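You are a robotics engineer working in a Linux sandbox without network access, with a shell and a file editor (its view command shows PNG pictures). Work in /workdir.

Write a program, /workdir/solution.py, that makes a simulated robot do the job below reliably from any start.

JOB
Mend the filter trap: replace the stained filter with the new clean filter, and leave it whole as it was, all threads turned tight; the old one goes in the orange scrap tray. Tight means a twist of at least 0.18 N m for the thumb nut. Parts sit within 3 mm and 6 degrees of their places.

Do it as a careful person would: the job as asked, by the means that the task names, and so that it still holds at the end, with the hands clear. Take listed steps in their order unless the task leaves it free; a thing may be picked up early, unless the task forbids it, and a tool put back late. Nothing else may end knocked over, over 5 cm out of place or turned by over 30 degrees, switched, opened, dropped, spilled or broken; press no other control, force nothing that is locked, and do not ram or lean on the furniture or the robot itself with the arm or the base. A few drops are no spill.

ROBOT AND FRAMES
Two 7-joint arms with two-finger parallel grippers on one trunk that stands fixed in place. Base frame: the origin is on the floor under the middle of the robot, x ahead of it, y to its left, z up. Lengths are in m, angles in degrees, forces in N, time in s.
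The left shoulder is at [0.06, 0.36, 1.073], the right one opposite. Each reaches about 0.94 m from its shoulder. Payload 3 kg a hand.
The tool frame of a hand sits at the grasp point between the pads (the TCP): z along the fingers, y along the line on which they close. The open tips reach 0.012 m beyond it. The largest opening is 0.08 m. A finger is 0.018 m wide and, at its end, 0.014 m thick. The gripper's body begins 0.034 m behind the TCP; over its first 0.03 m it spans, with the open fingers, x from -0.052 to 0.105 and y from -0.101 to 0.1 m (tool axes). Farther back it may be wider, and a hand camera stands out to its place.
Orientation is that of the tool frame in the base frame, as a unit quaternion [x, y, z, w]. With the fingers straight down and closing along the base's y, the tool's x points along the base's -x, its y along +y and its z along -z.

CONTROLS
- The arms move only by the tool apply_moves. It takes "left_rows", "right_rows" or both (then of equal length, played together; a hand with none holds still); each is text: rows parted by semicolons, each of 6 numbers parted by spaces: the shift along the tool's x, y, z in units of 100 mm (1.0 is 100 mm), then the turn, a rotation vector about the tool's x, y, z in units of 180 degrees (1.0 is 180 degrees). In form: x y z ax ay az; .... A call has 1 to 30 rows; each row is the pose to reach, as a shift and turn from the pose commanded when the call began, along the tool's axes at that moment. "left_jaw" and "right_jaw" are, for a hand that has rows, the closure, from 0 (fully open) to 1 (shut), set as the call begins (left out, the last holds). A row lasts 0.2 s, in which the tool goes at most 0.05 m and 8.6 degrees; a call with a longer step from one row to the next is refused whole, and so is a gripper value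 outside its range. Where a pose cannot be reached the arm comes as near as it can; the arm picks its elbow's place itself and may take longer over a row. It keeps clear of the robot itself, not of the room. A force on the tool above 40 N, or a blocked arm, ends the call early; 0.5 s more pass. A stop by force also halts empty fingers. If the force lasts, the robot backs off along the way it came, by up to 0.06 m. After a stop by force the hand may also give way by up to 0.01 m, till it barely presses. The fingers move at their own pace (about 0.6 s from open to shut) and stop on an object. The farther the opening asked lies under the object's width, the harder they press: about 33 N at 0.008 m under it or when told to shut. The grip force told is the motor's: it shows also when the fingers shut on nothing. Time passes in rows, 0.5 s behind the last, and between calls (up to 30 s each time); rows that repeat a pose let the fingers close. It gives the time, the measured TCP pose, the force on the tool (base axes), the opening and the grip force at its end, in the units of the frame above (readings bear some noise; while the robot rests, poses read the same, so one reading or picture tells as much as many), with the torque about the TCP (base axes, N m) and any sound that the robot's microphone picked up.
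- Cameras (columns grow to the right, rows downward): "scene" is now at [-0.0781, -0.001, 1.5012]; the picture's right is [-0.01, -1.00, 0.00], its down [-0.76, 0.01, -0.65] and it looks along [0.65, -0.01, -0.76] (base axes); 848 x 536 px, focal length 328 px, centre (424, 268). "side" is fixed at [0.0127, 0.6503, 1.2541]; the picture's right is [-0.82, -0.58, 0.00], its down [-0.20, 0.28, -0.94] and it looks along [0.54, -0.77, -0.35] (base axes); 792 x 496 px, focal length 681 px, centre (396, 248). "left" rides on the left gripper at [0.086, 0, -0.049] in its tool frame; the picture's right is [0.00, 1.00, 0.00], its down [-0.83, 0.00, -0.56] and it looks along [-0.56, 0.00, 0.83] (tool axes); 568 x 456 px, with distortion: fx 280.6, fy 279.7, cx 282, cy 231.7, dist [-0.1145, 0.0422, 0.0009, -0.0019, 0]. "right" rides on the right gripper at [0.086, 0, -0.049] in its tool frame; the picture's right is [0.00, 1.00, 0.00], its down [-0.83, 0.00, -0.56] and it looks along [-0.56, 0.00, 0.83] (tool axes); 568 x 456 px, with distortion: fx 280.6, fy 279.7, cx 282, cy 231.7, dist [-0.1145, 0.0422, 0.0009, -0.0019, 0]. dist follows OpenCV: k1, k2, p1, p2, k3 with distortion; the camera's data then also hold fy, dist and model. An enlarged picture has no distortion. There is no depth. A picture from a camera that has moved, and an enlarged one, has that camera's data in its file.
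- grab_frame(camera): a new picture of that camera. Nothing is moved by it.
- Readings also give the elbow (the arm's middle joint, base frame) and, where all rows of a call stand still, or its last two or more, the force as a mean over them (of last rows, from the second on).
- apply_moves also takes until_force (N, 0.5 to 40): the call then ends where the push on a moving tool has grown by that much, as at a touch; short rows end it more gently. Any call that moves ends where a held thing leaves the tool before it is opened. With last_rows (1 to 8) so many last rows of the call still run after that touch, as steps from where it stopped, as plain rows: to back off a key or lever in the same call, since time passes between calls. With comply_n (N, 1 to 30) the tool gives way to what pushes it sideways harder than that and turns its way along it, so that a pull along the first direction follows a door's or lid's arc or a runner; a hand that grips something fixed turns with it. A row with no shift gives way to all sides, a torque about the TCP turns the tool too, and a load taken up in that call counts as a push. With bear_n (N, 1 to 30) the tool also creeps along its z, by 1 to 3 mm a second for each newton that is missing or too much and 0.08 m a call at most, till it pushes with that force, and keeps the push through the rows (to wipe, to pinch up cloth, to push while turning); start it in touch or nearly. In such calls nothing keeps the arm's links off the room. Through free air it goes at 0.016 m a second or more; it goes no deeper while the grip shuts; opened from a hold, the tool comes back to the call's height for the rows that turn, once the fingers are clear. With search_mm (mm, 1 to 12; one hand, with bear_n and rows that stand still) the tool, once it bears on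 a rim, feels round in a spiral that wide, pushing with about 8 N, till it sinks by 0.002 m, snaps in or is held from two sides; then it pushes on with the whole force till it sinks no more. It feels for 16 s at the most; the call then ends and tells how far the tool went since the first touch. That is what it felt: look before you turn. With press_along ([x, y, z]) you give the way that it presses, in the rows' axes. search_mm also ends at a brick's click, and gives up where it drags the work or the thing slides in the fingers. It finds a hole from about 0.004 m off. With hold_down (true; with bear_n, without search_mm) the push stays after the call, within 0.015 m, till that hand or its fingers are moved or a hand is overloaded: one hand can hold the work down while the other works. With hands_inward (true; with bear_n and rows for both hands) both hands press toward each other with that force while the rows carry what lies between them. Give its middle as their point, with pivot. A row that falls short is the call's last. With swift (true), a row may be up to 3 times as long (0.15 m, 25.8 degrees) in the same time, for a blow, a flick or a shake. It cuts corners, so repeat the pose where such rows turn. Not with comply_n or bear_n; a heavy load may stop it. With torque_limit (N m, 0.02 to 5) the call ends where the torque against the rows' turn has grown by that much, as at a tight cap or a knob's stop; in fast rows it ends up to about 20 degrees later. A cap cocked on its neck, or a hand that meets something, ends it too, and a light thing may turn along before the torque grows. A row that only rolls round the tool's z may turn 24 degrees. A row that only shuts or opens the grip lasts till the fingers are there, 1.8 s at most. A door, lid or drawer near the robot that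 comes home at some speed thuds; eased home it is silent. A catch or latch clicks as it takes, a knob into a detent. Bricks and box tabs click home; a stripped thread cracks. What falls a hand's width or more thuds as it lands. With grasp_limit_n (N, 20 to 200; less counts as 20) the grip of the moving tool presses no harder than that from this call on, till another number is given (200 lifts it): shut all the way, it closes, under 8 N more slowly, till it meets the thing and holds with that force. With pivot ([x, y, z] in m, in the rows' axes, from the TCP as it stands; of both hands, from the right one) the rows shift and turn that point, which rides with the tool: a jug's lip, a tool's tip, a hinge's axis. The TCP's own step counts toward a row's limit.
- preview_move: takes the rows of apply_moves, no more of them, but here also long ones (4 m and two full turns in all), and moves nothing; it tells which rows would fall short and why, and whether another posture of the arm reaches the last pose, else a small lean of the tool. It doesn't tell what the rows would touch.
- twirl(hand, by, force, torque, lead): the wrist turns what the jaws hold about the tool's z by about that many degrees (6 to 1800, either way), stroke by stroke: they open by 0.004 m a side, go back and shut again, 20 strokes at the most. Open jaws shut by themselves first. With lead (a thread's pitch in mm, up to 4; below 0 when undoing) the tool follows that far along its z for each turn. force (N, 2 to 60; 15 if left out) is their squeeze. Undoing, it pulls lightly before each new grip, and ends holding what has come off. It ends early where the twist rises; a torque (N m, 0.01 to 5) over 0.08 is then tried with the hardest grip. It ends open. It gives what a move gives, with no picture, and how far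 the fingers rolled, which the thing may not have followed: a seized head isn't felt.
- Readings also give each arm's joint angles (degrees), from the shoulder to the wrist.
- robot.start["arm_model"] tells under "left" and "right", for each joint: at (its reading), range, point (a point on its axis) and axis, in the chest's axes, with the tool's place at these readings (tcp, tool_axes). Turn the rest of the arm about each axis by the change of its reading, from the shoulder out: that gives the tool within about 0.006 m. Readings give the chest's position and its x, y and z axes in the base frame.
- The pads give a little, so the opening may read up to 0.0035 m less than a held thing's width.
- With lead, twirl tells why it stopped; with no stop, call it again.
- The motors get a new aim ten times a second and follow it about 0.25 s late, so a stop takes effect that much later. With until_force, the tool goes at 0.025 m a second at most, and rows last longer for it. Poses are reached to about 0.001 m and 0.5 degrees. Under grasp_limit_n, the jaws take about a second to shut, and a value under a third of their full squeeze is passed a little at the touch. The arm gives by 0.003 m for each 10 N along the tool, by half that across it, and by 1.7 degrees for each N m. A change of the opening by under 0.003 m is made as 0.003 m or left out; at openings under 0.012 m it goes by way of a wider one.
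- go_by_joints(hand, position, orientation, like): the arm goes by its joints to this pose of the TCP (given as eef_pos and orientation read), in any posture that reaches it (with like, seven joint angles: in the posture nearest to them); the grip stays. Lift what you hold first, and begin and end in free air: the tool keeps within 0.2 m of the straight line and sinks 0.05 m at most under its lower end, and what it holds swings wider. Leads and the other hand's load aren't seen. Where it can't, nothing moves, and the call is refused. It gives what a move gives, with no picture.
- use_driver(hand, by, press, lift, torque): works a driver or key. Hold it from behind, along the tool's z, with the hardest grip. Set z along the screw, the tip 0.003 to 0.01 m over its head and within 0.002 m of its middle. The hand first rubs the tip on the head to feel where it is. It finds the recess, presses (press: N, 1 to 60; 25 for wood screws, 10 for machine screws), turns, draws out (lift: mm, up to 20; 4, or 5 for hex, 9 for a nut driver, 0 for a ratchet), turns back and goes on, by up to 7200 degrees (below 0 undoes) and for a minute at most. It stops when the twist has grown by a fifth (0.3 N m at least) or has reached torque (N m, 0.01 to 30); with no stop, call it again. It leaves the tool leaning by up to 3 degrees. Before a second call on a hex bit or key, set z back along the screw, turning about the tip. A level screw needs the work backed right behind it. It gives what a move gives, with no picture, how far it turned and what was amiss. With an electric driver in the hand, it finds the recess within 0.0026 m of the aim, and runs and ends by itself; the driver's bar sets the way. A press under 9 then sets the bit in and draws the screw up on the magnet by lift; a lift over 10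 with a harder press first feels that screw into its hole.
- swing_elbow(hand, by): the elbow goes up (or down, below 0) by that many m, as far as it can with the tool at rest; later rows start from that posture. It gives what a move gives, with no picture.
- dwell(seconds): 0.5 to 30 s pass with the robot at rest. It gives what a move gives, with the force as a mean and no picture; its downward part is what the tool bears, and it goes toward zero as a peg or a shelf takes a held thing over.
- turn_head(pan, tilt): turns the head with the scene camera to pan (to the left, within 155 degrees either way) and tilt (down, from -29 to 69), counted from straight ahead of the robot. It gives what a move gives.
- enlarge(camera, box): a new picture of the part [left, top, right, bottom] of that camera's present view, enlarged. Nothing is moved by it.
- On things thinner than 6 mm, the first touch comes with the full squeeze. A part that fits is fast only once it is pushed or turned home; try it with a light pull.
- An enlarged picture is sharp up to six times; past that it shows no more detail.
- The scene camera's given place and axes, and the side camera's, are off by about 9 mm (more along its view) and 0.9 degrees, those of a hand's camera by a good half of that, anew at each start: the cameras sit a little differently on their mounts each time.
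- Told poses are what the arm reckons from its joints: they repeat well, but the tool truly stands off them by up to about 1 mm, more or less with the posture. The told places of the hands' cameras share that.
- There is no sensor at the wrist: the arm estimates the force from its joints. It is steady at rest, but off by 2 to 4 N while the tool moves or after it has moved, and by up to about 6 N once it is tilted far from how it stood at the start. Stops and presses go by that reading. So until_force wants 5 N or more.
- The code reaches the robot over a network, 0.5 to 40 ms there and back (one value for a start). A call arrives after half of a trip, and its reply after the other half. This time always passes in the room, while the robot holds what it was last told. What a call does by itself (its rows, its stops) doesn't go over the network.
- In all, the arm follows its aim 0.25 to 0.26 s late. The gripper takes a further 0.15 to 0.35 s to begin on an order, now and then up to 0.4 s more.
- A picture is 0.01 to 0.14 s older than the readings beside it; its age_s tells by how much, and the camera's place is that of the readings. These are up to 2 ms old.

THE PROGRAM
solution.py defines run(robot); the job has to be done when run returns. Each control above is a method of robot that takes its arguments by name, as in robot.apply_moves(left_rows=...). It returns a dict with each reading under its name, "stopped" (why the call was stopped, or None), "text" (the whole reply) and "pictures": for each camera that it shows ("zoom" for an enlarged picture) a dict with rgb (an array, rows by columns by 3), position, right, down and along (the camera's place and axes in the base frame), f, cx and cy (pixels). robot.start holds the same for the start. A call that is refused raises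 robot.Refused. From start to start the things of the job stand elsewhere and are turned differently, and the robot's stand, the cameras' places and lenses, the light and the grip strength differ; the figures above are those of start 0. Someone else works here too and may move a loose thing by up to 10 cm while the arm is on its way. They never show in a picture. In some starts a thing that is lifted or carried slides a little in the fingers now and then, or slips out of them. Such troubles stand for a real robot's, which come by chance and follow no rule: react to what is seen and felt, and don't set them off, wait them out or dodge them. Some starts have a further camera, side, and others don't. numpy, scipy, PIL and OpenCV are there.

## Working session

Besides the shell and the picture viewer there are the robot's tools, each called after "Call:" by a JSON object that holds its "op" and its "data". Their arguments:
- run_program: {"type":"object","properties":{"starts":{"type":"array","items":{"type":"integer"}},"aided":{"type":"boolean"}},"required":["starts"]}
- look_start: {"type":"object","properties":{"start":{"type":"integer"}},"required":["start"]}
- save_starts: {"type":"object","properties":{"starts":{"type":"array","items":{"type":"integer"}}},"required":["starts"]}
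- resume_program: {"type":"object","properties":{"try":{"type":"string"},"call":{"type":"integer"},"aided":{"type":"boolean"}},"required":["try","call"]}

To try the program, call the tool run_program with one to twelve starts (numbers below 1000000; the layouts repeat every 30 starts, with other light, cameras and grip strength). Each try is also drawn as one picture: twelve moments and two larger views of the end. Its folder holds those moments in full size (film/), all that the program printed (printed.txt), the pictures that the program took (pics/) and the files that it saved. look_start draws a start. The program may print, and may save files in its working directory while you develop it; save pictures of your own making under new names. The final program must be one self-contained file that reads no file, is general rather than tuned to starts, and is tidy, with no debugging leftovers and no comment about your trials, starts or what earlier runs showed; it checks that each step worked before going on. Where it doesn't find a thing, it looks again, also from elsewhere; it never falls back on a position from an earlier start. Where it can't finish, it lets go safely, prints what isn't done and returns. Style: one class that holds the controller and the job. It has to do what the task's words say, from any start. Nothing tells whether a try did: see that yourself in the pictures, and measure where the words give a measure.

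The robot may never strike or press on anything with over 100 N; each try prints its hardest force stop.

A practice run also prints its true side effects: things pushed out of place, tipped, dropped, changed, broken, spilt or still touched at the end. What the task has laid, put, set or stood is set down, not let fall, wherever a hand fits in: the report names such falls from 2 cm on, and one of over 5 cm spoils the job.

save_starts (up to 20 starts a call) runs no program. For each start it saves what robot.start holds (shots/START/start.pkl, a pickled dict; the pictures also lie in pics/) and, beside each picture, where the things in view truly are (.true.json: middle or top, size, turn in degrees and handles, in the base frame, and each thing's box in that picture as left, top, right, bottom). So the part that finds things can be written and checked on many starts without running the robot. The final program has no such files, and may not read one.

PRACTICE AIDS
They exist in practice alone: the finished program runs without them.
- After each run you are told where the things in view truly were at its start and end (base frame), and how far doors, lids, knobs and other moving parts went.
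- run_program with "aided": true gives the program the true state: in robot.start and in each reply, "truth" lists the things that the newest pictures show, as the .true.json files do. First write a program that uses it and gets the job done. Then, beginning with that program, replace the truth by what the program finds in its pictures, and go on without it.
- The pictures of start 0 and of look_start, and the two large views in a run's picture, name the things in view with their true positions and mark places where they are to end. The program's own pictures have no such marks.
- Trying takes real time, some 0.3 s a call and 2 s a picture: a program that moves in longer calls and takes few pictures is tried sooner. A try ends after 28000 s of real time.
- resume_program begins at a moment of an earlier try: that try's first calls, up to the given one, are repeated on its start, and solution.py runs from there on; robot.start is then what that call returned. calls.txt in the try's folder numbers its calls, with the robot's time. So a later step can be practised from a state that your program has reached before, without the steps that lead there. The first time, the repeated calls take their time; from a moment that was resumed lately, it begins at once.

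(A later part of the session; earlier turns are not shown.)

```bash
cd /workdir && cat build.sh && wc -l src/*.py && cat src/p1_geom.py
```

```text
#!/bin/bash
cd /workdir; cat src/p1_geom.py src/p2_vis.py src/p3_job.py > solution.py
[ "$1" = final ] || cat src/p4_debug.py >> solution.py
[ -n "$2" ] && cat $2 >> solution.py
python -c "import solution" && wc -l solution.py
  185 src/p1_geom.py
  296 src/p2_vis.py
  789 src/p3_job.py
   80 src/p4_debug.py
   24 src/t1.py
   42 src/t2.py
   28 src/t3.py
   22 src/t4.py
   13 src/t5.py
   11 src/t6.py
   78 src/vis0.py
 1568 total
"""Mend the filter trap: take it apart, swap its filter, build it up again and tighten it.

Lengths are in m, angles in degrees. A pose is a 4 x 4 matrix. A part's own frame has its
origin in the middle of its underside, z up, and x along the lid's bar.
"""
import cv2
import numpy as np
from numpy.linalg import inv, norm
from scipy.optimize import least_squares
from scipy.spatial.transform import Rotation


# ---------------------------------------------------------------- poses

def shift(x=0.0, y=0.0, z=0.0):
    pose = np.eye(4)
    pose[:3, 3] = x, y, z
    return pose


def screw(vector):
    """The pose of a shift and a rotation vector (radians)."""
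    pose = shift(*vector[:3])
    pose[:3, :3] = cv2.Rodrigues(np.array(vector[3:], float))[0]
    return pose


def unscrew(pose):
    return np.r_[pose[:3, 3], Rotation.from_matrix(pose[:3, :3]).as_rotvec()]


def turn(x=0.0, y=0.0, z=0.0):
    return screw(np.radians([0, 0, 0, x, y, z]))


def carry(pose, points):
    return np.asarray(points) @ pose[:3, :3].T + pose[:3, 3]


def raised(pose, height):
    return shift(z=height) @ pose


def heading(pose):
    return np.degrees(np.arctan2(pose[1, 0] - pose[0, 1], pose[0, 0] + pose[1, 1]))


def slant(pose):
    """The angle between a pose's z and the upright."""
    return np.degrees(np.arccos(np.clip(pose[2, 2], -1, 1)))


def apart(a, b):
    return norm(a[:2, 3] - b[:2, 3])


def wrap(angle):
    return (angle + 180) % 360 - 180


DOWN = turn(y=180)


# ---------------------------------------------------------------- shapes of the parts

def ring(radius, corners=48, x=0.0):
    angles = np.arange(corners) * 2 * np.pi / corners
    return np.c_[x + radius * np.cos(angles), radius * np.sin(angles)]


def oblong(a, b, corner=0.0):
    signs = np.array([[1, 1], [-1, 1], [-1, -1], [1, -1]])
    if not corner:
        return signs * [a, b]
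    arcs = ring(corner, 12)
    return np.array([s * [a - corner, b - corner] + arcs[(3 * i + k) % 12]
                     for i, s in enumerate(signs) for k in range(4)])


def prism(polygon, low, high):
    """A convex solid, as its faces: normals @ point <= limits."""
    sides = np.roll(polygon, -1, 0) - polygon
    out = np.c_[sides[:, 1], -sides[:, 0]] / norm(sides, axis=1)[:, None]
    return dict(normals=np.r_[np.c_[out, np.zeros(len(out))], [[0, 0, 1], [0, 0, -1]]],
                limits=np.r_[(out * polygon).sum(1), high, -low],
                corners=np.r_[level(polygon, low), level(polygon, high)])


def level(polygon, z):
    return np.c_[polygon, np.full(len(polygon), z)]


def edge(polygon, z, step=0.0015):
    """Points along a level outline, each with the outline's direction."""
    rows = []
    for a, b in zip(polygon, np.roll(polygon, -1, 0)):
        count = max(1, round(norm(b - a) / step))
        rows += [[*(a + (b - a) * (i + 0.5) / count), z, *((b - a) / norm(b - a)), 0]
                 for i in range(count)]
    return np.array(rows)


def shape(solids, edges, skin, **more):
    """A model: what hides, where edges show, and points (by colour) on its surface."""
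    corners = np.concatenate([s['corners'] for s in solids])
    return dict(solids=solids, edges=np.concatenate(edges), skin=skin, corners=corners,
                size=np.ptp(corners, axis=0).max(), height=corners[:, 2].max(), **more)


def nut_shape(x=0.0, z=0.0, corners=12):
    head = ring(0.0131 if corners == 12 else 0.0129, corners, x)
    boss, bore = ring(0.0065, 16, x), ring(0.0033, 16, x)
    return shape([prism(head, z + 0.0045, z + 0.016), prism(boss, z, z + 0.0045)],
                 [edge(head, z + 0.016), edge(head, z + 0.0045), edge(bore, z + 0.016)],
                 dict(brass=level(np.r_[ring(0.006, 8, x), ring(0.0105, 12, x)], z + 0.016)),
                 yaws=(0, 10, 20), width=0.025, grip=0.015, squeeze=200, entry=0.007,
                 discs=[(0, 0, 0.013, 0.016)], room=[(0, 0, 0.033)])


def lid_shape(z=0.0, holes=True):
    bar, disc, nozzle = oblong(0.064, 0.013), ring(0.029, 96), ring(0.011, 32)
    arms = np.r_[edge(bar, z + 0.0003), edge(bar, z + 0.0079)]
    edges = [arms[norm(arms[:, :2], axis=1) > 0.030], edge(disc, z), edge(disc, z + 0.008),
             edge(nozzle, z + 0.0084), edge(nozzle, z + 0.0297), edge(ring(0.006, 24), z + 0.03)]
    if holes:
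        edges += [edge(ring(0.0035, 24, x), z + 0.008) for x in (-0.05, 0.05)]
    face = np.r_[ring(0.021, 16), oblong(0.034, 0.008), oblong(0.044, 0.009), oblong(0.06, 0.009)]
    return shape([prism(bar, z, z + 0.008), prism(disc[::2], z, z + 0.008),
                  prism(nozzle, z + 0.008, z + 0.03)], edges, dict(blue=level(face, z + 0.008)),
                 yaws=range(0, 180, 6), width=0.022, grip=0.023, squeeze=200, entry=0.015,
                 discs=[(0, 0, 0.029, 0.008), (0, 0, 0.011, 0.03), (-0.048, 0, 0.021, 0.008),
                        (0.048, 0, 0.021, 0.008)],
                 room=[(0, 0, 0.031), (-0.048, 0, 0.022), (0.048, 0, 0.022)])


def disc_shape(colour, radius, height, bore=None, **more):
    rim = ring(radius, 72)
    rings = [rim] + ([ring(bore, 60)] if bore else [])
    face = ring((radius + bore) / 2, 16) if bore else np.r_[ring(0.8 * radius, 12), ring(0.4 * radius, 4)]
    skin = [level(face, 0), level(face, height), level(ring(radius, 16), height / 2)]
    return shape([prism(rim[::2], 0, height)], [edge(r, z) for r in rings for z in (0, height)],
                 {colour: np.concatenate(skin)}, yaws=(0,), width=2 * radius, squeeze=20,
                 discs=[(0, 0, radius, height)], room=[(0, 0, radius + 0.021)], **more)


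def tray_shape():
    outer, inner = oblong(0.055, 0.05, 0.008), oblong(0.052, 0.047, 0.005)
    wall = edge(inner, 0, 0.008)[:, :2]
    return shape([prism(outer, 0, 0.028)],
                 [edge(outer, 0.028, 0.003), edge(inner, 0.028, 0.003), edge(outer, 0.003, 0.003)],
                 dict(orange=level(np.r_[oblong(0.044, 0.04), ring(0.04, 16), ring(0.02, 4)], 0.028)),
                 yaws=range(0, 180, 6), floor=0.004, discs=[(x, y, 0.003, 0.028) for x, y in wall])


def trap_shape():
    """The whole trap, with its origin on the bench."""
    plate, cup = oblong(0.07, 0.04), ring(0.029, 96)
    lid = lid_shape(SEAT['lid'][2], holes=False)
    nuts = [nut_shape(x, z, 36) for x, _, z in (SEAT['first nut'], SEAT['second nut'])]
    return shape([prism(cup[::2], 0.006, 0.05)] + [s for p in [lid] + nuts for s in p['solids']],
                 [edge(plate, 0.0057, 0.003), edge(cup, 0.0362)] + [p['edges'] for p in [lid] + nuts],
                 dict(blue=lid['skin']['blue'], red=level(ring(0.029, 24), 0.043),
                      brass=np.concatenate([n['skin']['brass'][::2] for n in nuts])),
                 yaws=range(0, 180, 6),
                 discs=[(0, 0, 0.029, 0.036)] + [(x, 0, 0.007, 0.05) for x in (-0.05, 0.05)]
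                 + [(x, 0, 0.003, 0.065) for x in (-0.05, 0.05)]
                 + [(x, y, 0.022, 0.008) for x in np.linspace(-0.052, 0.052, 6) for y in (-0.022, 0.022)])


SEAT = {'first nut': (-0.05, 0, 0.058), 'second nut': (0.05, 0, 0.058), 'lid': (0, 0, 0.05),
        'collar': (0, 0, 0.036), 'stained filter': (0, 0, 0.03), 'clean filter': (0, 0, 0.03)}
SHAPES = {'first nut': nut_shape(), 'second nut': nut_shape(), 'lid': lid_shape(),
          'collar': disc_shape('red', 0.029, 0.014, 0.0245, grip=0.014, entry=0.012),
          'stained filter': disc_shape('tan', 0.022, 0.018, grip=0.02, entry=0.006),
          'clean filter': disc_shape('white', 0.022, 0.018, grip=0.02, entry=0.006),
          'tray': tray_shape(), 'trap': trap_shape()}


def finger_solids(opening):
    """The fingers, in the tool's frame, as far as they hide things from the hand's camera."""
    return [prism(oblong(x, 0.009) + [0, side * (opening / 2 + out)], low, high)
            for side in (-1, 1)
            for x, out, low, high in ((0.011, 0.0075, -0.012, 0.013), (0.015, 0.015, -0.04, -0.006))]
```

```bash
cd /workdir && cat src/p2_vis.py
```

```text
# ---------------------------------------------------------------- pictures

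COLOURS = {  # ranges of log(red / green), log(blue / green) and brightness (picture's mean: 100)
    'blue': ((-1.0, 0.1), (0.22, 1.3), (15, 400)),
    'red': ((0.6, 2.0), (-0.45, 0.4), (12, 400)),
    'orange': ((0.5, 1.3), (-2.5, -0.5), (25, 400)),
    'tan': ((0.14, 0.55), (-1.6, -0.35), (20, 400)),
    'brass': ((-0.1, 0.42), (-2.2, -0.25), (25, 900)),
    'white': ((-0.17, 0.17), (-0.17, 0.17), (115, 900)),
    'green': ((-1.6, -0.14), (-0.42, 0.14), (10, 400))}
FLAT = np.array([0.02, 0.02, 1e-4, 1e-3, 1e-3, 0.2])      # leeway of a part on a known level
LOOSE = np.array([0.01, 0.01, 0.01, 0.1, 0.1, 0.2])       # leeway of a part that may be anywhere


def make_view(rgb, pose, focal, centre, fingers=None):
    smooth = cv2.GaussianBlur(rgb, (0, 0), 0.8)
    logs = np.log(smooth + 2)
    tint = np.dstack([logs[..., 0] - logs[..., 1], logs[..., 2] - logs[..., 1], smooth.mean(2)])
    return dict(rgb=rgb, smooth=smooth, tint=tint, pose=pose, focal=focal, centre=centre,
                fingers=fingers, cache={})


def camera_pose(picture):
    pose = shift(*picture['position'])
    axes = np.c_[picture['right'], picture['down'], picture['along']]
    pose[:3, :3] = Rotation.from_matrix(axes).as_matrix()
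    return pose


def view_of(picture, correction=np.eye(4), fingers=None):
    rgb = picture['rgb'].astype(np.float32)
    return make_view(rgb * (100 / max(float(rgb.mean()), 1)), camera_pose(picture) @ correction,
                     picture['f'], np.array([picture['cx'], picture['cy']]), fingers)


def shrunk(view, factor):
    if factor > 1 and factor not in view['cache']:
        high, wide = (n // factor for n in view['rgb'].shape[:2])
        rgb = cv2.resize(view['rgb'][:high * factor, :wide * factor], (wide, high),
                         interpolation=cv2.INTER_AREA)
        view['cache'][factor] = make_view(rgb, view['pose'], view['focal'] / factor,
                                          (view['centre'] + 0.5) / factor - 0.5, view['fingers'])
    return view['cache'].get(factor, view)


def colour_mask(view, colour):
    if colour not in view['cache']:
        low, high = np.array(COLOURS[colour], float).T
        view['cache'][colour] = (cv2.inRange(view['tint'], low.copy(), high.copy()) > 0).astype(np.float32)
    return view['cache'][colour]


def edge_maps(view):
    """How clearly an edge runs across each of eight directions, at each pixel."""
    if 'edges' not in view['cache']:
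        dx, dy = (cv2.Sobel(view['smooth'], cv2.CV_32F, *d, scale=1 / 8) for d in ((1, 0), (0, 1)))
        slopes = [norm(dx * np.float32(np.cos(a)) + dy * np.float32(np.sin(a)), axis=2)
                  for a in np.arange(8) * np.pi / 8]
        clear = [np.maximum(slopes[k] - slopes[(k + 4) % 8], 0) for k in range(8)]
        view['cache']['edges'] = [cv2.GaussianBlur(c / (c + 8), (0, 0), 0.7) for c in clear]
    return view['cache']['edges']


def pixels(view, points):
    seen = (np.asarray(points) - view['pose'][:3, 3]) @ view['pose'][:3, :3]
    return view['centre'] + view['focal'] * seen[..., :2] / np.maximum(seen[..., 2:], 1e-3)


def pierce(view, pixel, point, normal=(0, 0, 1)):
    """Where a pixel's ray meets the plane through a point."""
    eye, ray = view['pose'][:3, 3], view['pose'][:3, :3] @ np.r_[(pixel - view['centre']) / view['focal'], 1]
    return eye + ray * np.dot(point - eye, normal) / np.dot(ray, normal)


def sample(image, where):
    where = where.astype(np.float32)
    return cv2.remap(image, where[..., 0], where[..., 1], cv2.INTER_LINEAR, borderMode=cv2.BORDER_REPLICATE)


def hidden(view, points, pose, solids):
    """Which points (base frame) lie behind solids that stand at a pose."""
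    points, eye = carry(inv(pose), points), carry(inv(pose), view['pose'][:3, 3])
    behind = np.zeros(len(points), bool)
    for solid in solids:
        rate = (eye - points) @ solid['normals'].T
        rate[np.abs(rate) < 1e-12] = 1e-12
        cross = (solid['limits'] - 0.0002 - points @ solid['normals'].T) / rate
        leave, enter = np.where(rate > 0, cross, 1).min(1), np.where(rate < 0, cross, 0).max(1)
        behind |= np.minimum(leave, 1) > np.maximum(enter, 0)
    return behind


def shown(view, model, pose, points):
    """Which points of a model are in plain sight."""
    points = carry(pose, points)
    where = pixels(view, points)
    sight = (where > 3).all(1) & (where < np.array(view['rgb'].shape[1::-1]) - 4).all(1)
    sight &= ~hidden(view, points, pose, model['solids'])
    return sight & ~hidden(view, points, *view['fingers']) if view['fingers'] else sight


def outline(view, model, pose):
    """A model's visible edge points, their pixels and the edges' normals there."""
    edges = model['edges'][shown(view, model, pose, model['edges'][:, :3])]
    where = pixels(view, carry(pose, edges[:, :3]))
    along = pixels(view, carry(pose, edges[:, :3] + 1e-4 * edges[:, 3:])) - where
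    return edges[:, :3], where, np.c_[along[:, 1], -along[:, 0]] / (norm(along, axis=1)[:, None] + 1e-9)


def skin_pixels(view, model, pose):
    return [(colour, pixels(view, carry(pose, points[shown(view, model, pose, points)])))
            for colour, points in model['skin'].items()]


def nearest_edges(view, where, normals, reach):
    """The offset and strength of the likeliest edge along each normal."""
    steps = np.arange(-reach - 1, reach + 1.01, 0.5)
    profile = sample(view['smooth'], where[:, None] + normals[:, None] * steps[None, :, None])
    slope = norm(profile[:, 2:] - profile[:, :-2], axis=2)
    left, middle, right, steps = slope[:, :-2], slope[:, 1:-1], slope[:, 2:], steps[2:-2]
    score = ((middle >= left) & (middle > right)) * np.sqrt(np.minimum(middle, 30))
    score = score * np.exp(-0.5 * (steps / (0.8 * reach)) ** 2)
    best = np.arange(len(where)), score.argmax(1)
    bend = np.minimum(left[best] - 2 * middle[best] + right[best], -1e-6)
    found = score[best] > 0
    return found * (steps[best[1]] + 0.25 * (left[best] - right[best]) / bend), found * middle[best]


def refine(view, model, pose, leeway, reaches, prior=None):
    """Fit a model's edges to a picture. The leeway is about the prior, in the part's axes."""
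    prior = pose if prior is None else prior
    stiffness = np.diag(1 / leeway ** 2)
    for reach in reaches:
        points, where, normals = outline(view, model, pose)
        if len(points) < 20:
            return dict(pose=pose, score=0.0)
        offset, strength = nearest_edges(view, where, normals, reach)
        rates = np.stack([((pixels(view, carry(pose @ screw(1e-5 * e), points)) - where) * normals).sum(1)
                          for e in np.eye(6)], 1) / 1e-5
        step, away = np.zeros(6), unscrew(inv(prior) @ pose)
        for _ in range(4):
            weight = np.clip((strength - 2) / 8, 0, 1) / (1 + (4 * (offset - rates @ step) / reach) ** 2)
            certainty = rates.T @ (rates * weight[:, None])
            step = np.linalg.solve(certainty + stiffness, rates.T @ (weight * offset) - stiffness @ away)
        pose = pose @ screw(step)
    along = normals[:, ::-1] * [1, -1]
    beside = sample(view['smooth'], (where + normals * offset[:, None]) + np.array([along, -along]))
    straight = norm(beside[0] - beside[1], axis=1) < 0.7 * strength
    matched = (np.abs(offset - rates @ step) < 0.6 * reach) & (strength > 3) & straight
    coloured = [sample(colour_mask(view, c), w[None])[0] for c, w in skin_pixels(view, model, pose) if len(w)]
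    fill = np.mean(np.concatenate(coloured)) if coloured else 0.0
    whole = min(1.0, len(points) / (0.3 * len(model['edges'])))
    return dict(pose=pose, certainty=certainty, score=matched.mean() * min(1.0, fill / 0.75) * whole)


def shifted_mean(layers, spread):
    """The mean of (image, pixel) samples under every shift up to the spread."""
    total = np.zeros((2 * spread + 1,) * 2, np.float32)
    for image, (u, v) in layers:
        u, v = int(round(u)) - spread, int(round(v)) - spread
        patch = image[max(v, 0):v + 2 * spread + 1, max(u, 0):u + 2 * spread + 1]
        total[max(-v, 0):max(-v, 0) + patch.shape[0], max(-u, 0):max(-u, 0) + patch.shape[1]] += patch
    return total / max(len(layers), 1)


def slide(view, model, pose, spread, normal):
    """Shift a pose within a plane to where edges and colour match best."""
    _, where, normals = outline(view, model, pose)
    every = max(1, len(where) // 120)
    bins = np.round(np.arctan2(normals[:, 1], normals[:, 0]) * 8 / np.pi).astype(int) % 8
    maps = edge_maps(view)
    edges = shifted_mean([(maps[k], w) for k, w in zip(bins[::every], where[::every])], spread)
    colour = shifted_mean([(colour_mask(view, c), w) for c, ws in skin_pixels(view, model, pose) for w in ws], spread)
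    match = edges * np.minimum(colour, 0.85)
    v, u = np.unravel_index(match.argmax(), match.shape)
    middle = carry(pose, [0, 0, model['height'] / 2])
    moved = pierce(view, pixels(view, middle) + [u - spread, v - spread], middle, normal)
    return match[v, u], shift(*(moved - middle)) @ pose


def search(view, model, guesses, spread, leeway, normal=(0, 0, 1), tries=3):
    """The best fit of a model within a spread of some guessed poses."""
    scale = view['focal'] / max(norm(guesses[0][:3, 3] - view['pose'][:3, 3]), 0.02)
    factor = int(np.clip(round(scale * model['size'] / 80), 1, 5))
    coarse = shrunk(view, factor)
    reach = int(np.clip(spread * scale / factor, 2, 90))
    starts = sorted((slide(coarse, model, guess, reach, normal) for guess in guesses), key=lambda s: -s[0])
    fits = []
    for match, start in starts[:tries]:
        if match > 0.03:
            rough = refine(coarse, model, start, leeway, (4, 3, 2))['pose']
            fits.append(refine(view, model, rough, leeway, (2 + factor, 3, 2, 2), start))
    return max(fits, key=lambda f: f['score'], default=dict(pose=guesses[0], score=0.0))


def patches(view, model, height):
    """Where patches of a model's colour lie at a height, as (place, spread)."""
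    mask = colour_mask(view, next(iter(model['skin']))).astype(np.uint8)
    mask = cv2.morphologyEx(mask, cv2.MORPH_OPEN, np.ones((3, 3), np.uint8))
    found = []
    for left, top, wide, high, area in cv2.connectedComponentsWithStats(mask)[2][1:]:
        place = pierce(view, np.array([left + wide / 2, top + high / 2]), np.array([0, 0, height]))
        depth = (place - view['pose'][:3, 3]) @ view['pose'][:3, 2]
        pitch = depth / view['focal']
        if depth > 0 and 0.04 < area * (pitch / model['size']) ** 2 < 12:
            found.append((place, max(wide, high) * pitch / 2 + 0.005))
    return found


def overflow(view, model, pose):
    """The share of a model's surround that has the model's own colour."""
    inner = cv2.dilate(silhouette(view, model, pose), np.ones((5, 5), np.uint8))
    around = cv2.dilate(inner, np.ones((7, 7), np.uint8)) > inner
    return colour_mask(view, next(iter(model['skin'])))[around].mean() if around.any() else 1.0


def spot(view, model, height, near, within, leeway=FLAT, attitudes=(np.eye(4),)):
    """Fits of a model that rests at a height, within some way of a place; the best first."""
    fits = []
    middle = np.array([0, 0, model['height'] / 2])
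    for place, spread in patches(view, model, height + middle[2]):
        if norm(place[:2] - near[:2]) < within + spread:
            guesses = []
            for attitude in attitudes:
                x, y, _ = carry(attitude, middle)
                low = 0 if model is SHAPES['trap'] else carry(attitude, model['corners'])[:, 2].min()
                yaws = model['yaws'] if slant(attitude) < 1 else range(0, 360, 15)
                guesses += [shift(*place[:2], height - low) @ turn(z=yaw) @ shift(-x, -y) @ attitude
                            for yaw in yaws]
            fit = search(view, model, guesses, spread, leeway, tries=2 + len(attitudes))
            if fit['score'] > 0.2 and norm(fit['pose'][:2, 3] - near[:2]) < within:
                fit['score'] *= 1 - 0.6 * overflow(view, model, fit['pose'])
                fits.append(fit)
    return sorted(fits, key=lambda f: -f['score'])


def silhouette(view, model, pose):
    mask = np.zeros(view['rgb'].shape[:2], np.uint8)
    for solid in model['solids']:
        corners = np.clip(pixels(view, carry(pose, solid['corners'])), -5000, 5000)
        cv2.fillConvexPoly(mask, cv2.convexHull(np.round(corners).astype(np.int32)), 1)
    return mask


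def calibrate(sightings):
    """A hand camera's mounting error and the trap's pose, from (told camera pose, trap in the camera, certainty)."""
    slack = np.diag(np.square([0.0002] * 3 + [0.001] * 3))
    scales = [inv(np.linalg.cholesky(4 * inv(c) + slack)) for _, _, c in sightings]
    first = sightings[0][0] @ sightings[0][1]
    start = shift(*first[:3, 3]) @ turn(z=heading(first))

    def misfit(x):
        correction, trap = screw(x[:6]), start @ screw(x[6:])
        views = [scale @ unscrew(inv(told @ correction @ seen) @ trap)
                 for (told, seen, _), scale in zip(sightings, scales)]
        return np.r_[np.concatenate(views), x[:3] / 0.006, x[3:6] / 0.012, x[9:11] / 0.002]

    x = least_squares(misfit, np.zeros(12), x_scale=1e-3, loss='soft_l1', f_scale=2).x
    return screw(x[:6]), start @ screw(x[6:])


CELL = 0.0025
GRID = np.stack(np.meshgrid(np.arange(0.15, 1.15, CELL), np.arange(-0.75, 0.75, CELL), indexing='ij'), -1)


def lookup(chart, places):
    cells = np.round((places[..., :2] - GRID[0, 0]) / CELL).astype(int)
    return chart[cells[..., 0].clip(0, len(chart) - 1), cells[..., 1].clip(0, chart.shape[1] - 1)]


def disc_kernel(radius):
    return cv2.getStructuringElement(cv2.MORPH_ELLIPSE, (2 * round(radius / CELL) + 1,) * 2)


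def chart_bench(view, trap, known):
    """Two charts: how far each place is from the end of the bare bench, and from strange things."""
    where = pixels(view, np.dstack([GRID, np.full(GRID.shape[:2], trap[2, 3])]))
    inside = (where > 0).all(2) & (where < np.array(view['rgb'].shape[1::-1]) - 1).all(2)
    logs = np.log(cv2.GaussianBlur(sample(view['smooth'], where), (0, 0), 1.0) + 10)
    slope = np.hypot(*(norm(cv2.Sobel(logs, cv2.CV_32F, *d, scale=1 / 8), axis=2) for d in ((1, 0), (0, 1))))
    distance = norm(GRID - trap[:2, 3], axis=2)
    green = cv2.blur(sample(colour_mask(view, 'green'), where), (3, 3)) > 0.5
    hue = cv2.blur(logs[..., 2] - logs[..., 1], (5, 5))
    alike = green & (hue > np.median(hue[green & (distance < 0.18)]) - 0.12)
    marks = (~inside | ~alike | (slope > 0.1)).astype(np.uint8)
    _, labels, stats, _ = cv2.connectedComponentsWithStats(marks)
    plain = ((marks == 0) | (stats[labels, cv2.CC_STAT_AREA] < 25)).astype(np.uint8)
    labels = cv2.connectedComponents(cv2.erode(plain, disc_kernel(0.008)))[1]
    bench = np.isin(labels, np.setdiff1d(labels[distance < 0.14], [0])).astype(np.uint8)
    bench = cv2.dilate(bench, disc_kernel(0.008))
    familiar = sum(sample(silhouette(view, model, pose), where) for model, pose in known)
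    familiar = (cv2.dilate(familiar, disc_kernel(0.015)) > 0) | (distance < 0.085)
    strange = cv2.morphologyEx((inside & ~green & ~familiar).astype(np.uint8), cv2.MORPH_OPEN, disc_kernel(0.005))
    return [cv2.distanceTransform(m, cv2.DIST_L2, 5) * CELL for m in (bench, 1 - strange)]
```

```bash
cd /workdir && sed -n 1,420p src/p3_job.py
```

```text
# ---------------------------------------------------------------- the robot and the job

HANDS = ('left', 'right')
SIDE = {'left': 1, 'right': -1}
NUTS = ('first nut', 'second nut')
BENCH_GUESS = 0.76      # a first guess of the bench's height; the hand cameras measure it
CRUISE = 0.12           # height over the bench at which a hand and its load clear the trap
EASY_REACH = 0.80       # level distance from a shoulder that needs hardly any lean
ARM_STRETCH = 0.707     # from shoulder to wrist, a little short of a straight arm
WRIST_PLAY = 140        # yaw to either side of the wrist's middle
STROKE = 270            # turn of a nut in one grip
PITCH = 0.001
TWIST = 0.28            # N m, with a margin over the 0.18 that counts as tight
FOUND = 0.45            # least score of a fit that is believed
CALIBRATION_VIEWS = ((0, 0.075, 0, 0), (-85, 0.075, 0, 0), (-40, 0.11, 0, -20), (0, 0.11, 22, 0),
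                     (0, 0.11, -22, 0), (40, 0.13, 0, 0), (85, 0.075, 0, 0))  # yaw, distance, leans


class TrapMender:
    """Controller and job. InterruptedError asks for a step anew; RuntimeError gives the job up."""

    def __init__(self, robot):
        self.robot = robot
        self.reading = robot.start
        self.aim = {hand: self.tool(hand) for hand in HANDS}
        self.shoulder = {hand: np.add(robot.start['chest position'], robot.start['arm_model'][hand]['point'][0])
                         for hand in HANDS}
        self.mount = {hand: inv(self.tool(hand)) @ camera_pose(robot.start['pictures'][hand]) for hand in HANDS}
        self.correction = {camera: np.eye(4) for camera in HANDS + ('scene',)}
        self.resting = dict.fromkeys(HANDS, False)
        self.hand = HANDS[0]        # the hand at work; the other one rests
        self.traps = {}             # the trap's pose as each hand reckons it
        self.where = {}             # the last seen pose of each part that isn't in the hand
        self.load = None            # the part in the hand
        self.grip = None            # its pose in the tool's frame
        self.bare = self.strange = None
        self.snags = []             # places where the hand met something unforeseen

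    # ------------------------------------------------------------ readings

    def call(self, control, **arguments):
        reply = getattr(self.robot, control)(**arguments)
        if 'left_eef_pos' in reply:
            self.reading = reply
        return reply

    def tool(self, hand=None):
        hand = hand or self.hand
        pose = shift(*self.reading[hand + '_eef_pos'])
        pose[:3, :3] = Rotation.from_quat(self.reading[hand + '_orientation']).as_matrix()
        return pose

    @property
    def opening(self):
        return self.reading[self.hand + '_opening']

    @property
    def trap(self):
        return self.traps[self.hand]

    @property
    def bench(self):
        return self.trap[2, 3]

    def seat(self, name):
        return self.trap @ shift(*SEAT[name])

    def holds(self, name):
        return (abs(self.opening - SHAPES[name]['width'] + 0.0007) < 0.0035
                and self.reading[self.hand + '_finger_force'] > 8)

    # ------------------------------------------------------------ reach and clearance

    def distance(self, hand, pose):
        return norm(pose[:2, 3] - self.shoulder[hand][:2])

    def bearing(self, pose):
        x, y = pose[:2, 3] - self.shoulder[self.hand][:2]
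        return np.degrees(np.arctan2(y, x))

    def wrist_middle(self, pose):
        return self.bearing(pose) - 45 * SIDE[self.hand]

    def yaw(self, pose):
        """A tool pose's yaw, counted the way round that the wrist can take."""
        middle = self.wrist_middle(pose)
        return middle + wrap(heading(pose @ DOWN) - middle)

    def stretch(self, pose):
        arm = pose[:3, 3] - 0.207 * pose[:3, 2] - self.shoulder[self.hand]
        along = arm @ pose[:3, 2]
        return np.hypot(norm(arm - along * pose[:3, 2]) - 0.088, along)

    def drawn_in(self, pose):
        """A pose, drawn toward the shoulder till it is within reach."""
        for _ in range(3):
            over = max(0.0, self.stretch(pose) - ARM_STRETCH)
            angle = np.radians(self.bearing(pose))
            pose = shift(-over * np.cos(angle), -over * np.sin(angle)) @ pose
        return pose

    def obstacles(self, but):
        """The known things as upright discs: x, y, radius and the height of the top."""
        things = dict(self.where, trap=self.trap)
        discs = [(*carry(pose, [x, y, top])[:2], radius, carry(pose, [x, y, top])[2])
                 for name, pose in things.items() if name != but for x, y, radius, top in SHAPES[name]['discs']]
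        return np.array(discs + self.snags)

    def effort(self, pose, opening, discs):
        """How awkward a tool pose is: reach, wrist, and the room left round fingers and hand."""
        over = self.stretch(pose) - ARM_STRETCH
        twisted = abs(self.yaw(pose) - self.wrist_middle(pose))
        if over > 0.002 or twisted > WRIST_PLAY:
            return np.inf
        fingers = [(x, side * (opening / 2 + out), z, radius) for side in (-1, 1) for x in (-0.004, 0.004)
                   for out, z, radius in ((0.007, 0.012, 0.008), (0.011, -0.01, 0.012))]
        body = [(x, y, -0.034, 0.014) for x in np.linspace(-0.042, 0.095, 7) for y in np.linspace(-0.09, 0.09, 9)]
        spheres = np.array(fingers + body)
        points, radii = carry(pose, spheres[:, :3]), spheres[:, 3]
        low = points[:, 2] - radii * np.hypot(*pose[:2, 2])
        beside = norm(points[:, None, :2] - discs[:, :2], axis=2) - radii[:, None] - discs[:, 2]
        known = np.maximum(beside, low[:, None] - discs[:, 3]).min(0)
        strange = np.maximum(lookup(self.strange, points) - radii, low - self.bench - 0.05)

        def tight(gap, wanted):
            return np.sum(np.square(np.clip(1 - gap / wanted, 0, 3)))

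        return (tight(known, 0.01) + 2 * tight(low[len(fingers):].min() - self.bench, 0.015)
                + 2 * tight(low.min() - self.bench, 0.001) + 0.6 * tight(strange[:len(fingers)].min(), 0.01)
                + 0.02 * tight(strange[len(fingers):].min(), 0.01) + 0.3 * tight(-over + 0.002, 0.008)
                + 0.2 * (abs(self.yaw(pose) - self.bearing(pose)) / 90) ** 2)

    def easiest(self, options, name):
        """Of (tool pose, cost) options, the one that suits the arm and the surroundings best."""
        discs, opening = self.obstacles(name), self.gape(name)
        costs = [cost + self.effort(pose, opening, discs) for pose, cost in options]
        return options[int(np.argmin(costs))][0] if options and np.isfinite(min(costs)) else None

    @staticmethod
    def gape(name):
        """The opening with which the fingers go round a part."""
        return SHAPES[name]['width'] + 0.012

    # ------------------------------------------------------------ moving

    def play(self, poses, opening=None, **options):
        """Send the hand through poses. Tells why it was stopped, if it was."""
        hand = self.hand
        if opening is not None:
            options[hand + '_jaw'] = float(np.clip(1 - opening / 0.08, 0, 1))
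        for first in range(0, len(poses), 30):
            batch, start, rows = poses[first:first + 30], self.aim[hand], [np.zeros(6)]
            for pose in batch:
                row = unscrew(inv(start) @ pose)
                if norm(row[3:] - rows[-1][3:]) > np.pi:
                    row[3:] *= 1 - 2 * np.pi / norm(row[3:])
                rows.append(row)
            text = ';'.join(' '.join('%.5f' % v for v in np.r_[10 * r[:3], r[3:] / np.pi]) for r in rows[1:])
            stopped = self.call('apply_moves', **{hand + '_rows': text}, **options)['stopped']
            self.aim[hand] = self.tool() if stopped or 'bear_n' in options else batch[-1]
            if stopped and "row's line" in stopped and norm(batch[-1][:3, 3] - start[:3, 3]) > 0.001:
                way = (batch[-1] - start)[:3, 3] / norm((batch[-1] - start)[:3, 3])
                if norm(unscrew(inv(start) @ batch[-1])[3:]) < 0.01:
                    self.aim[hand] = shift(*way * (way @ (self.tool() - start)[:3, 3])) @ start
            if self.load and not self.holds(self.load):
                raise InterruptedError('the %s has left the fingers' % self.load)
            if stopped:
                return stopped
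        return None

    def path(self, goal, step):
        """Even steps to a goal, turning the way that the wrist allows."""
        ends = (self.aim[self.hand], goal)
        states = [np.r_[pose[:3, 3], self.yaw(pose), unscrew(turn(z=-self.yaw(pose)) @ pose @ DOWN)[3:]]
                  for pose in ends]
        change = states[1] - states[0]
        angle = np.hypot(change[3], np.degrees(norm(change[4:])))
        count = int(max(1, np.ceil(norm(change[:3]) / step), np.ceil(angle / 7.5)))
        return [shift(*s[:3]) @ turn(z=s[3]) @ screw(np.r_[0, 0, 0, s[4:]]) @ DOWN
                for s in np.linspace(*states, count + 1)[1:]]

    def move(self, goal, opening=None, step=0.035):
        """Move through free air. Tells whether the hand got there."""
        for _ in range(2):
            stopped = self.play(self.path(goal, step) + [goal], opening)
            miss = unscrew(inv(self.aim[self.hand]) @ self.tool())
            if stopped:
                raise InterruptedError('the %s hand was stopped: %s' % (self.hand, stopped))
            if norm(miss[:3]) < 0.002 and norm(miss[3:]) < 0.015:
                self.aim[self.hand] = self.aim[self.hand] @ screw(0.2 * miss)
                return True
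            self.aim[self.hand] = self.tool()
        return False

    def rise(self, height, step=0.02):
        """Go straight up to a height, if the hand is lower."""
        gap = height - self.aim[self.hand][2, 3]
        if gap > 0.003:
            self.move(self.drawn_in(raised(self.aim[self.hand], gap)), step=step)

    def travel(self, goal, opening=None):
        """Up, across and down to a goal. Tells whether the hand got there."""
        self.resting[self.hand] = False
        cruise = self.bench + CRUISE
        if apart(goal, self.aim[self.hand]) > 0.015 or abs(self.yaw(goal) - self.yaw(self.aim[self.hand])) > 5:
            self.rise(cruise)
            if goal[2, 3] < cruise - 0.003:
                self.move(self.drawn_in(raised(goal, cruise - goal[2, 3])), opening)
        return self.move(goal, opening, step=0.035 if goal[2, 3] > cruise else 0.015)

    def feel(self, goal, force=6):
        """Move straight toward a goal till something is touched. Tells the way that was left."""
        for _ in range(5):
            before = self.tool()
            stopped = self.play(self.path(goal, 0.003), until_force=force)
            left = norm((goal - self.tool())[:3, 3])
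            if not stopped or left < 0.0045 or norm((before - self.tool())[:3, 3]) < 0.001:
                break
        return left if stopped else 0.0

    def roll(self, angle, sink=0.0, opening=None, **options):
        """Turn about the tool's own axis (clockwise from above) while sinking along it."""
        start, count = self.aim[self.hand], int(np.ceil(abs(angle) / 23))
        poses = [start @ shift(z=sink * t) @ turn(z=angle * t) for t in np.linspace(0, 1, count + 1)]
        return self.play(poses if opening is not None else poses[1:], opening, **options)

    def shut(self, name):
        self.play([self.aim[self.hand]], 0, grasp_limit_n=SHAPES[name]['squeeze'])
        if not self.holds(name):
            self.play([self.aim[self.hand]] * 4)
        return self.holds(name)

    def open(self, opening):
        self.load = None
        for _ in range(3):
            self.play([self.aim[self.hand]], opening)
            if self.opening > opening - 0.004:
                break

    def rest(self):
        """Take the working hand up and aside."""
        if not self.resting[self.hand]:
            x, y, z = self.shoulder[self.hand] + [0.33, 0.07 * SIDE[self.hand], 0.04]
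            if self.traps:
                self.rise(self.bench + CRUISE + 0.05)
            self.move(shift(x, y, z) @ DOWN, step=0.045)
            self.resting[self.hand] = True

    def rest_both(self):
        for hand in sorted(HANDS, key=lambda h: h != self.hand):
            self.use(hand)
        self.rest()

    def use(self, hand):
        if hand != self.hand:
            self.rest()
            self.hand = hand

    # ------------------------------------------------------------ looking

    def look(self, point=None, radius=None, camera=None):
        """A sharp view of what lies within a radius of a point, or all that the camera sees."""
        camera = camera or self.hand
        on_hand = camera in HANDS
        lens = self.robot.start['pictures'][camera] if on_hand else self.call(
            'grab_frame', camera=camera)['pictures'][camera]
        size = np.array(lens['rgb'].shape[1::-1])
        half, middle = size / 2, size / 2
        if point is not None:
            pose = (self.tool() @ self.mount[camera] if on_hand else camera_pose(lens)) @ self.correction[camera]
            middle = pixels(dict(pose=pose, focal=lens['f'], centre=[lens['cx'], lens['cy']]), point)
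            half = half * np.clip(lens['f'] * radius / norm(point - pose[:3, 3]) / half[0], 0.17, 1)
            middle = np.clip(middle, half, size - half)
        box = [int(round(v)) for v in np.r_[middle - half, middle + half]]
        picture = self.call('enlarge', camera=camera, box=box)['pictures']['zoom']
        fingers = (self.tool(), finger_solids(self.opening)) if on_hand else None
        return view_of(picture, self.correction[camera], fingers)

    def overlook(self, pose, height, yaw=0):
        """Hold the camera so that it looks down on a place from a height."""
        above = shift(*pose[:2, 3], self.bench + height) @ turn(z=self.bearing(pose) + yaw) @ DOWN
        self.travel(self.drawn_in(above @ shift(x=0.6 * max(0, height - 0.12))), 0.08 if not self.load else None)

    def inspect(self, name, guess, spread=0.012):
        """The pose of a part that should be close to a guess, or None."""
        model = SHAPES[name]
        view = self.look(carry(guess, [0, 0, model['height'] / 2]), 0.62 * model['size'] + spread + 0.008)
        yaws = model['yaws'] if len(model['yaws']) < 5 else (0, -4, 4)
        fit = search(view, model, [guess @ turn(z=yaw) for yaw in yaws], spread, LOOSE)
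        return fit['pose'] if fit['score'] > FOUND else None

    def scan(self, view, name, near, within):
        """The likeliest pose of a part in a wide view, or None."""
        model = SHAPES[name]
        fits = spot(view, model, self.bench, near[:3, 3], within, LOOSE if view['fingers'] else FLAT)
        if name in SEAT:
            seat = self.seat(name)
            fits.append(search(view, model, [seat @ turn(z=yaw) for yaw in model['yaws'][:3]], 0.015, LOOSE))
        twin = [self.where[n] for n in NUTS if name in NUTS and n != name and n in self.where]
        fits = [fit for fit in fits if fit['score'] > FOUND and all(apart(fit['pose'], t) > 0.018 for t in twin)]
        return max(fits, key=lambda fit: fit['score'])['pose'] if fits else None

    def hunt(self, name):
        """Find a part that isn't where it was: from above, with the head, then all over the bench."""
        last = self.where.pop(name, self.trap)
        places = [(last, 0.17, 0), (last, 0.22, -70), None, (last, 0.22, 70)]
        places += [(shift(x, y) @ self.trap, 0.22, 0) for x in (-0.1, 0.1) for y in (-0.2, 0, 0.2, 0.4)]
        for place in places:
            if place is None:
                self.rest_both()
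                view = self.look(self.trap[:3, 3], 0.45, 'scene')
            else:
                self.use(min(HANDS, key=lambda h: self.distance(h, place[0]) - 0.1 * (h == self.hand)))
                self.overlook(*place)
                view = self.look()
            pose = self.scan(view, name, last, 0.5)
            if pose is not None:
                self.where[name] = pose
                return
        raise RuntimeError('the %s is nowhere to be seen' % name)

    def check_grip(self):
        """Measure how the load sits in the fingers. Tells how far it has shifted (m)."""
        model, tool, before = SHAPES[self.load], self.tool(), self.grip
        view = self.look(carry(tool @ before, [0, 0, model['height'] / 2]), 0.7 * model['size'] + 0.012)
        normal = tool[:3, 3] - view['pose'][:3, 3]
        yaws = model['yaws'] if len(model['yaws']) < 5 else (0,)
        for tilts, spread in (((0,), 0.004), ((0, -10, 10, -20, 20, -35, 35), 0.012)):
            guesses = [tool @ turn(y=tilt) @ before @ turn(z=yaw) for tilt in tilts for yaw in yaws]
            fit = search(view, model, guesses, spread, LOOSE, normal)
            if fit['score'] > 0.6:
                break
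        if fit['score'] > FOUND:
            self.grip = inv(tool) @ fit['pose']
            if self.load != 'lid':
                self.grip = self.grip @ turn(z=-heading(inv(before) @ self.grip))
        return norm((self.grip - before)[:3, 3])

    # ------------------------------------------------------------ the survey

    def find_trap(self):
        """A rough pose of the trap from the head's camera."""
        for pan, tilt in ((5, 47), (5, 35), (35, 47), (-25, 47), (5, 60)):
            self.call('turn_head', pan=pan, tilt=tilt)
            ahead = carry(turn(z=pan), [0.72 / np.tan(np.radians(tilt)), 0, BENCH_GUESS])
            view = self.look(ahead, 0.58, 'scene')
            for height in BENCH_GUESS + np.array([0, -0.06, 0.06]):
                fits = spot(view, SHAPES['trap'], height, ahead, 0.5)
                if fits and fits[0]['score'] > 0.35:
                    return view, fits[0]['pose']
        raise RuntimeError('the trap is nowhere to be seen')

    def measure_trap(self, rough):
        """Look at the trap from all round, which tells its pose and how the hand's camera sits."""
        model, sightings = SHAPES['trap'], []
        self.traps[self.hand] = rough
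        for height, yaw in ((0.23, 0), (0.2, -50), (0.2, 50)):
            self.overlook(rough, height, yaw)
            view = self.look(carry(rough, [0, 0, 0.04]), 0.15)
            fits = [search(view, model, [raised(rough, z) @ turn(z=a) for z in (0, -0.02, 0.02) for a in (0, -5, 5)],
                           0.06, LOOSE)]
            if fits[0]['score'] > FOUND:
                self.traps[self.hand] = fits[0]['pose']
                break
        else:
            raise RuntimeError('the %s hand does not see the trap' % self.hand)
        for yaw, distance, sideways, forward in CALIBRATION_VIEWS:
            middle = shift(*carry(self.trap, [0, 0, 0.065]))
            self.travel(self.drawn_in(middle @ turn(z=self.bearing(middle) + yaw) @ DOWN
                                      @ turn(sideways, forward) @ shift(z=-distance)))
            view = self.look(middle[:3, 3], 0.095)
            fit = search(view, model, [raised(self.trap, z) for z in (0, -0.006, 0.006)], 0.02, LOOSE)
            if fit['score'] > FOUND:
                told = view['pose'] @ inv(self.correction[self.hand])
                sightings.append((told, inv(view['pose']) @ fit['pose'], fit['certainty']))
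                self.correction[self.hand], self.traps[self.hand] = calibrate(sightings)
        if len(sightings) < 4:
            raise RuntimeError('the %s hand sees the trap too poorly' % self.hand)

    def survey(self):
        self.rest_both()
        view, rough = self.find_trap()
        for hand in sorted(HANDS, key=lambda h: -self.distance(h, rough)):
            self.use(hand)
            self.measure_trap(next(iter(self.traps.values()), rough))
        self.where = {name: self.seat(name) for name in SEAT if name != 'clean filter'}
        guess = shift(*(self.trap - rough)[:3, 3]) @ rough
        view['pose'], told = guess @ inv(rough) @ view['pose'], view['pose']
        self.correction['scene'] = inv(told) @ view['pose']
        known = [(SHAPES['trap'], self.trap)]
        for name in ('tray', 'clean filter'):
            fits = spot(view, SHAPES[name], self.bench, self.trap[:3, 3], 0.42)
            if fits and fits[0]['score'] > FOUND:
                self.where[name] = fits[0]['pose']
                known.append((SHAPES[name], fits[0]['pose']))
        self.bare, self.strange = chart_bench(view, self.trap, known)
        for name in ('tray', 'clean filter'):
            if name not in self.where:
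                self.hunt(name)

    # ------------------------------------------------------------ picking up

    def grasps(self, name, onward):
        """Ways to take a part: (tool pose, cost). A far goal asks for a leaning grip."""
        model, pose = SHAPES[name], self.where[name]
        if name != 'lid':
            pose = pose @ turn(z=-heading(pose))
        if slant(pose) < 4:
            pose = shift(*carry(pose, [0, 0, model['grip']])) @ turn(z=heading(pose)) @ shift(z=-model['grip'])
        wanted = np.degrees((onward - EASY_REACH + 0.008) / 0.207)
        return [(pose @ shift(z=model['grip']) @ turn(z=yaw) @ DOWN @ turn(y=lean),
                 0.15 * abs(lean) + 0.5 * max(0, wanted - abs(lean)))
                for yaw in ((90, 270) if name == 'lid' else range(0, 360, 10))
                for lean in (0, *[s * a for a in (1, 2, 4, 7, 10, 14, 18, 23) for s in (-1, 1)])]

    def pick(self, name, goal):
        """Take a part up with the hand that best serves its way to a goal."""
        for _ in range(6):
            source = self.where[name]
            able = [h for h in HANDS if self.distance(h, source) < EASY_REACH]
```

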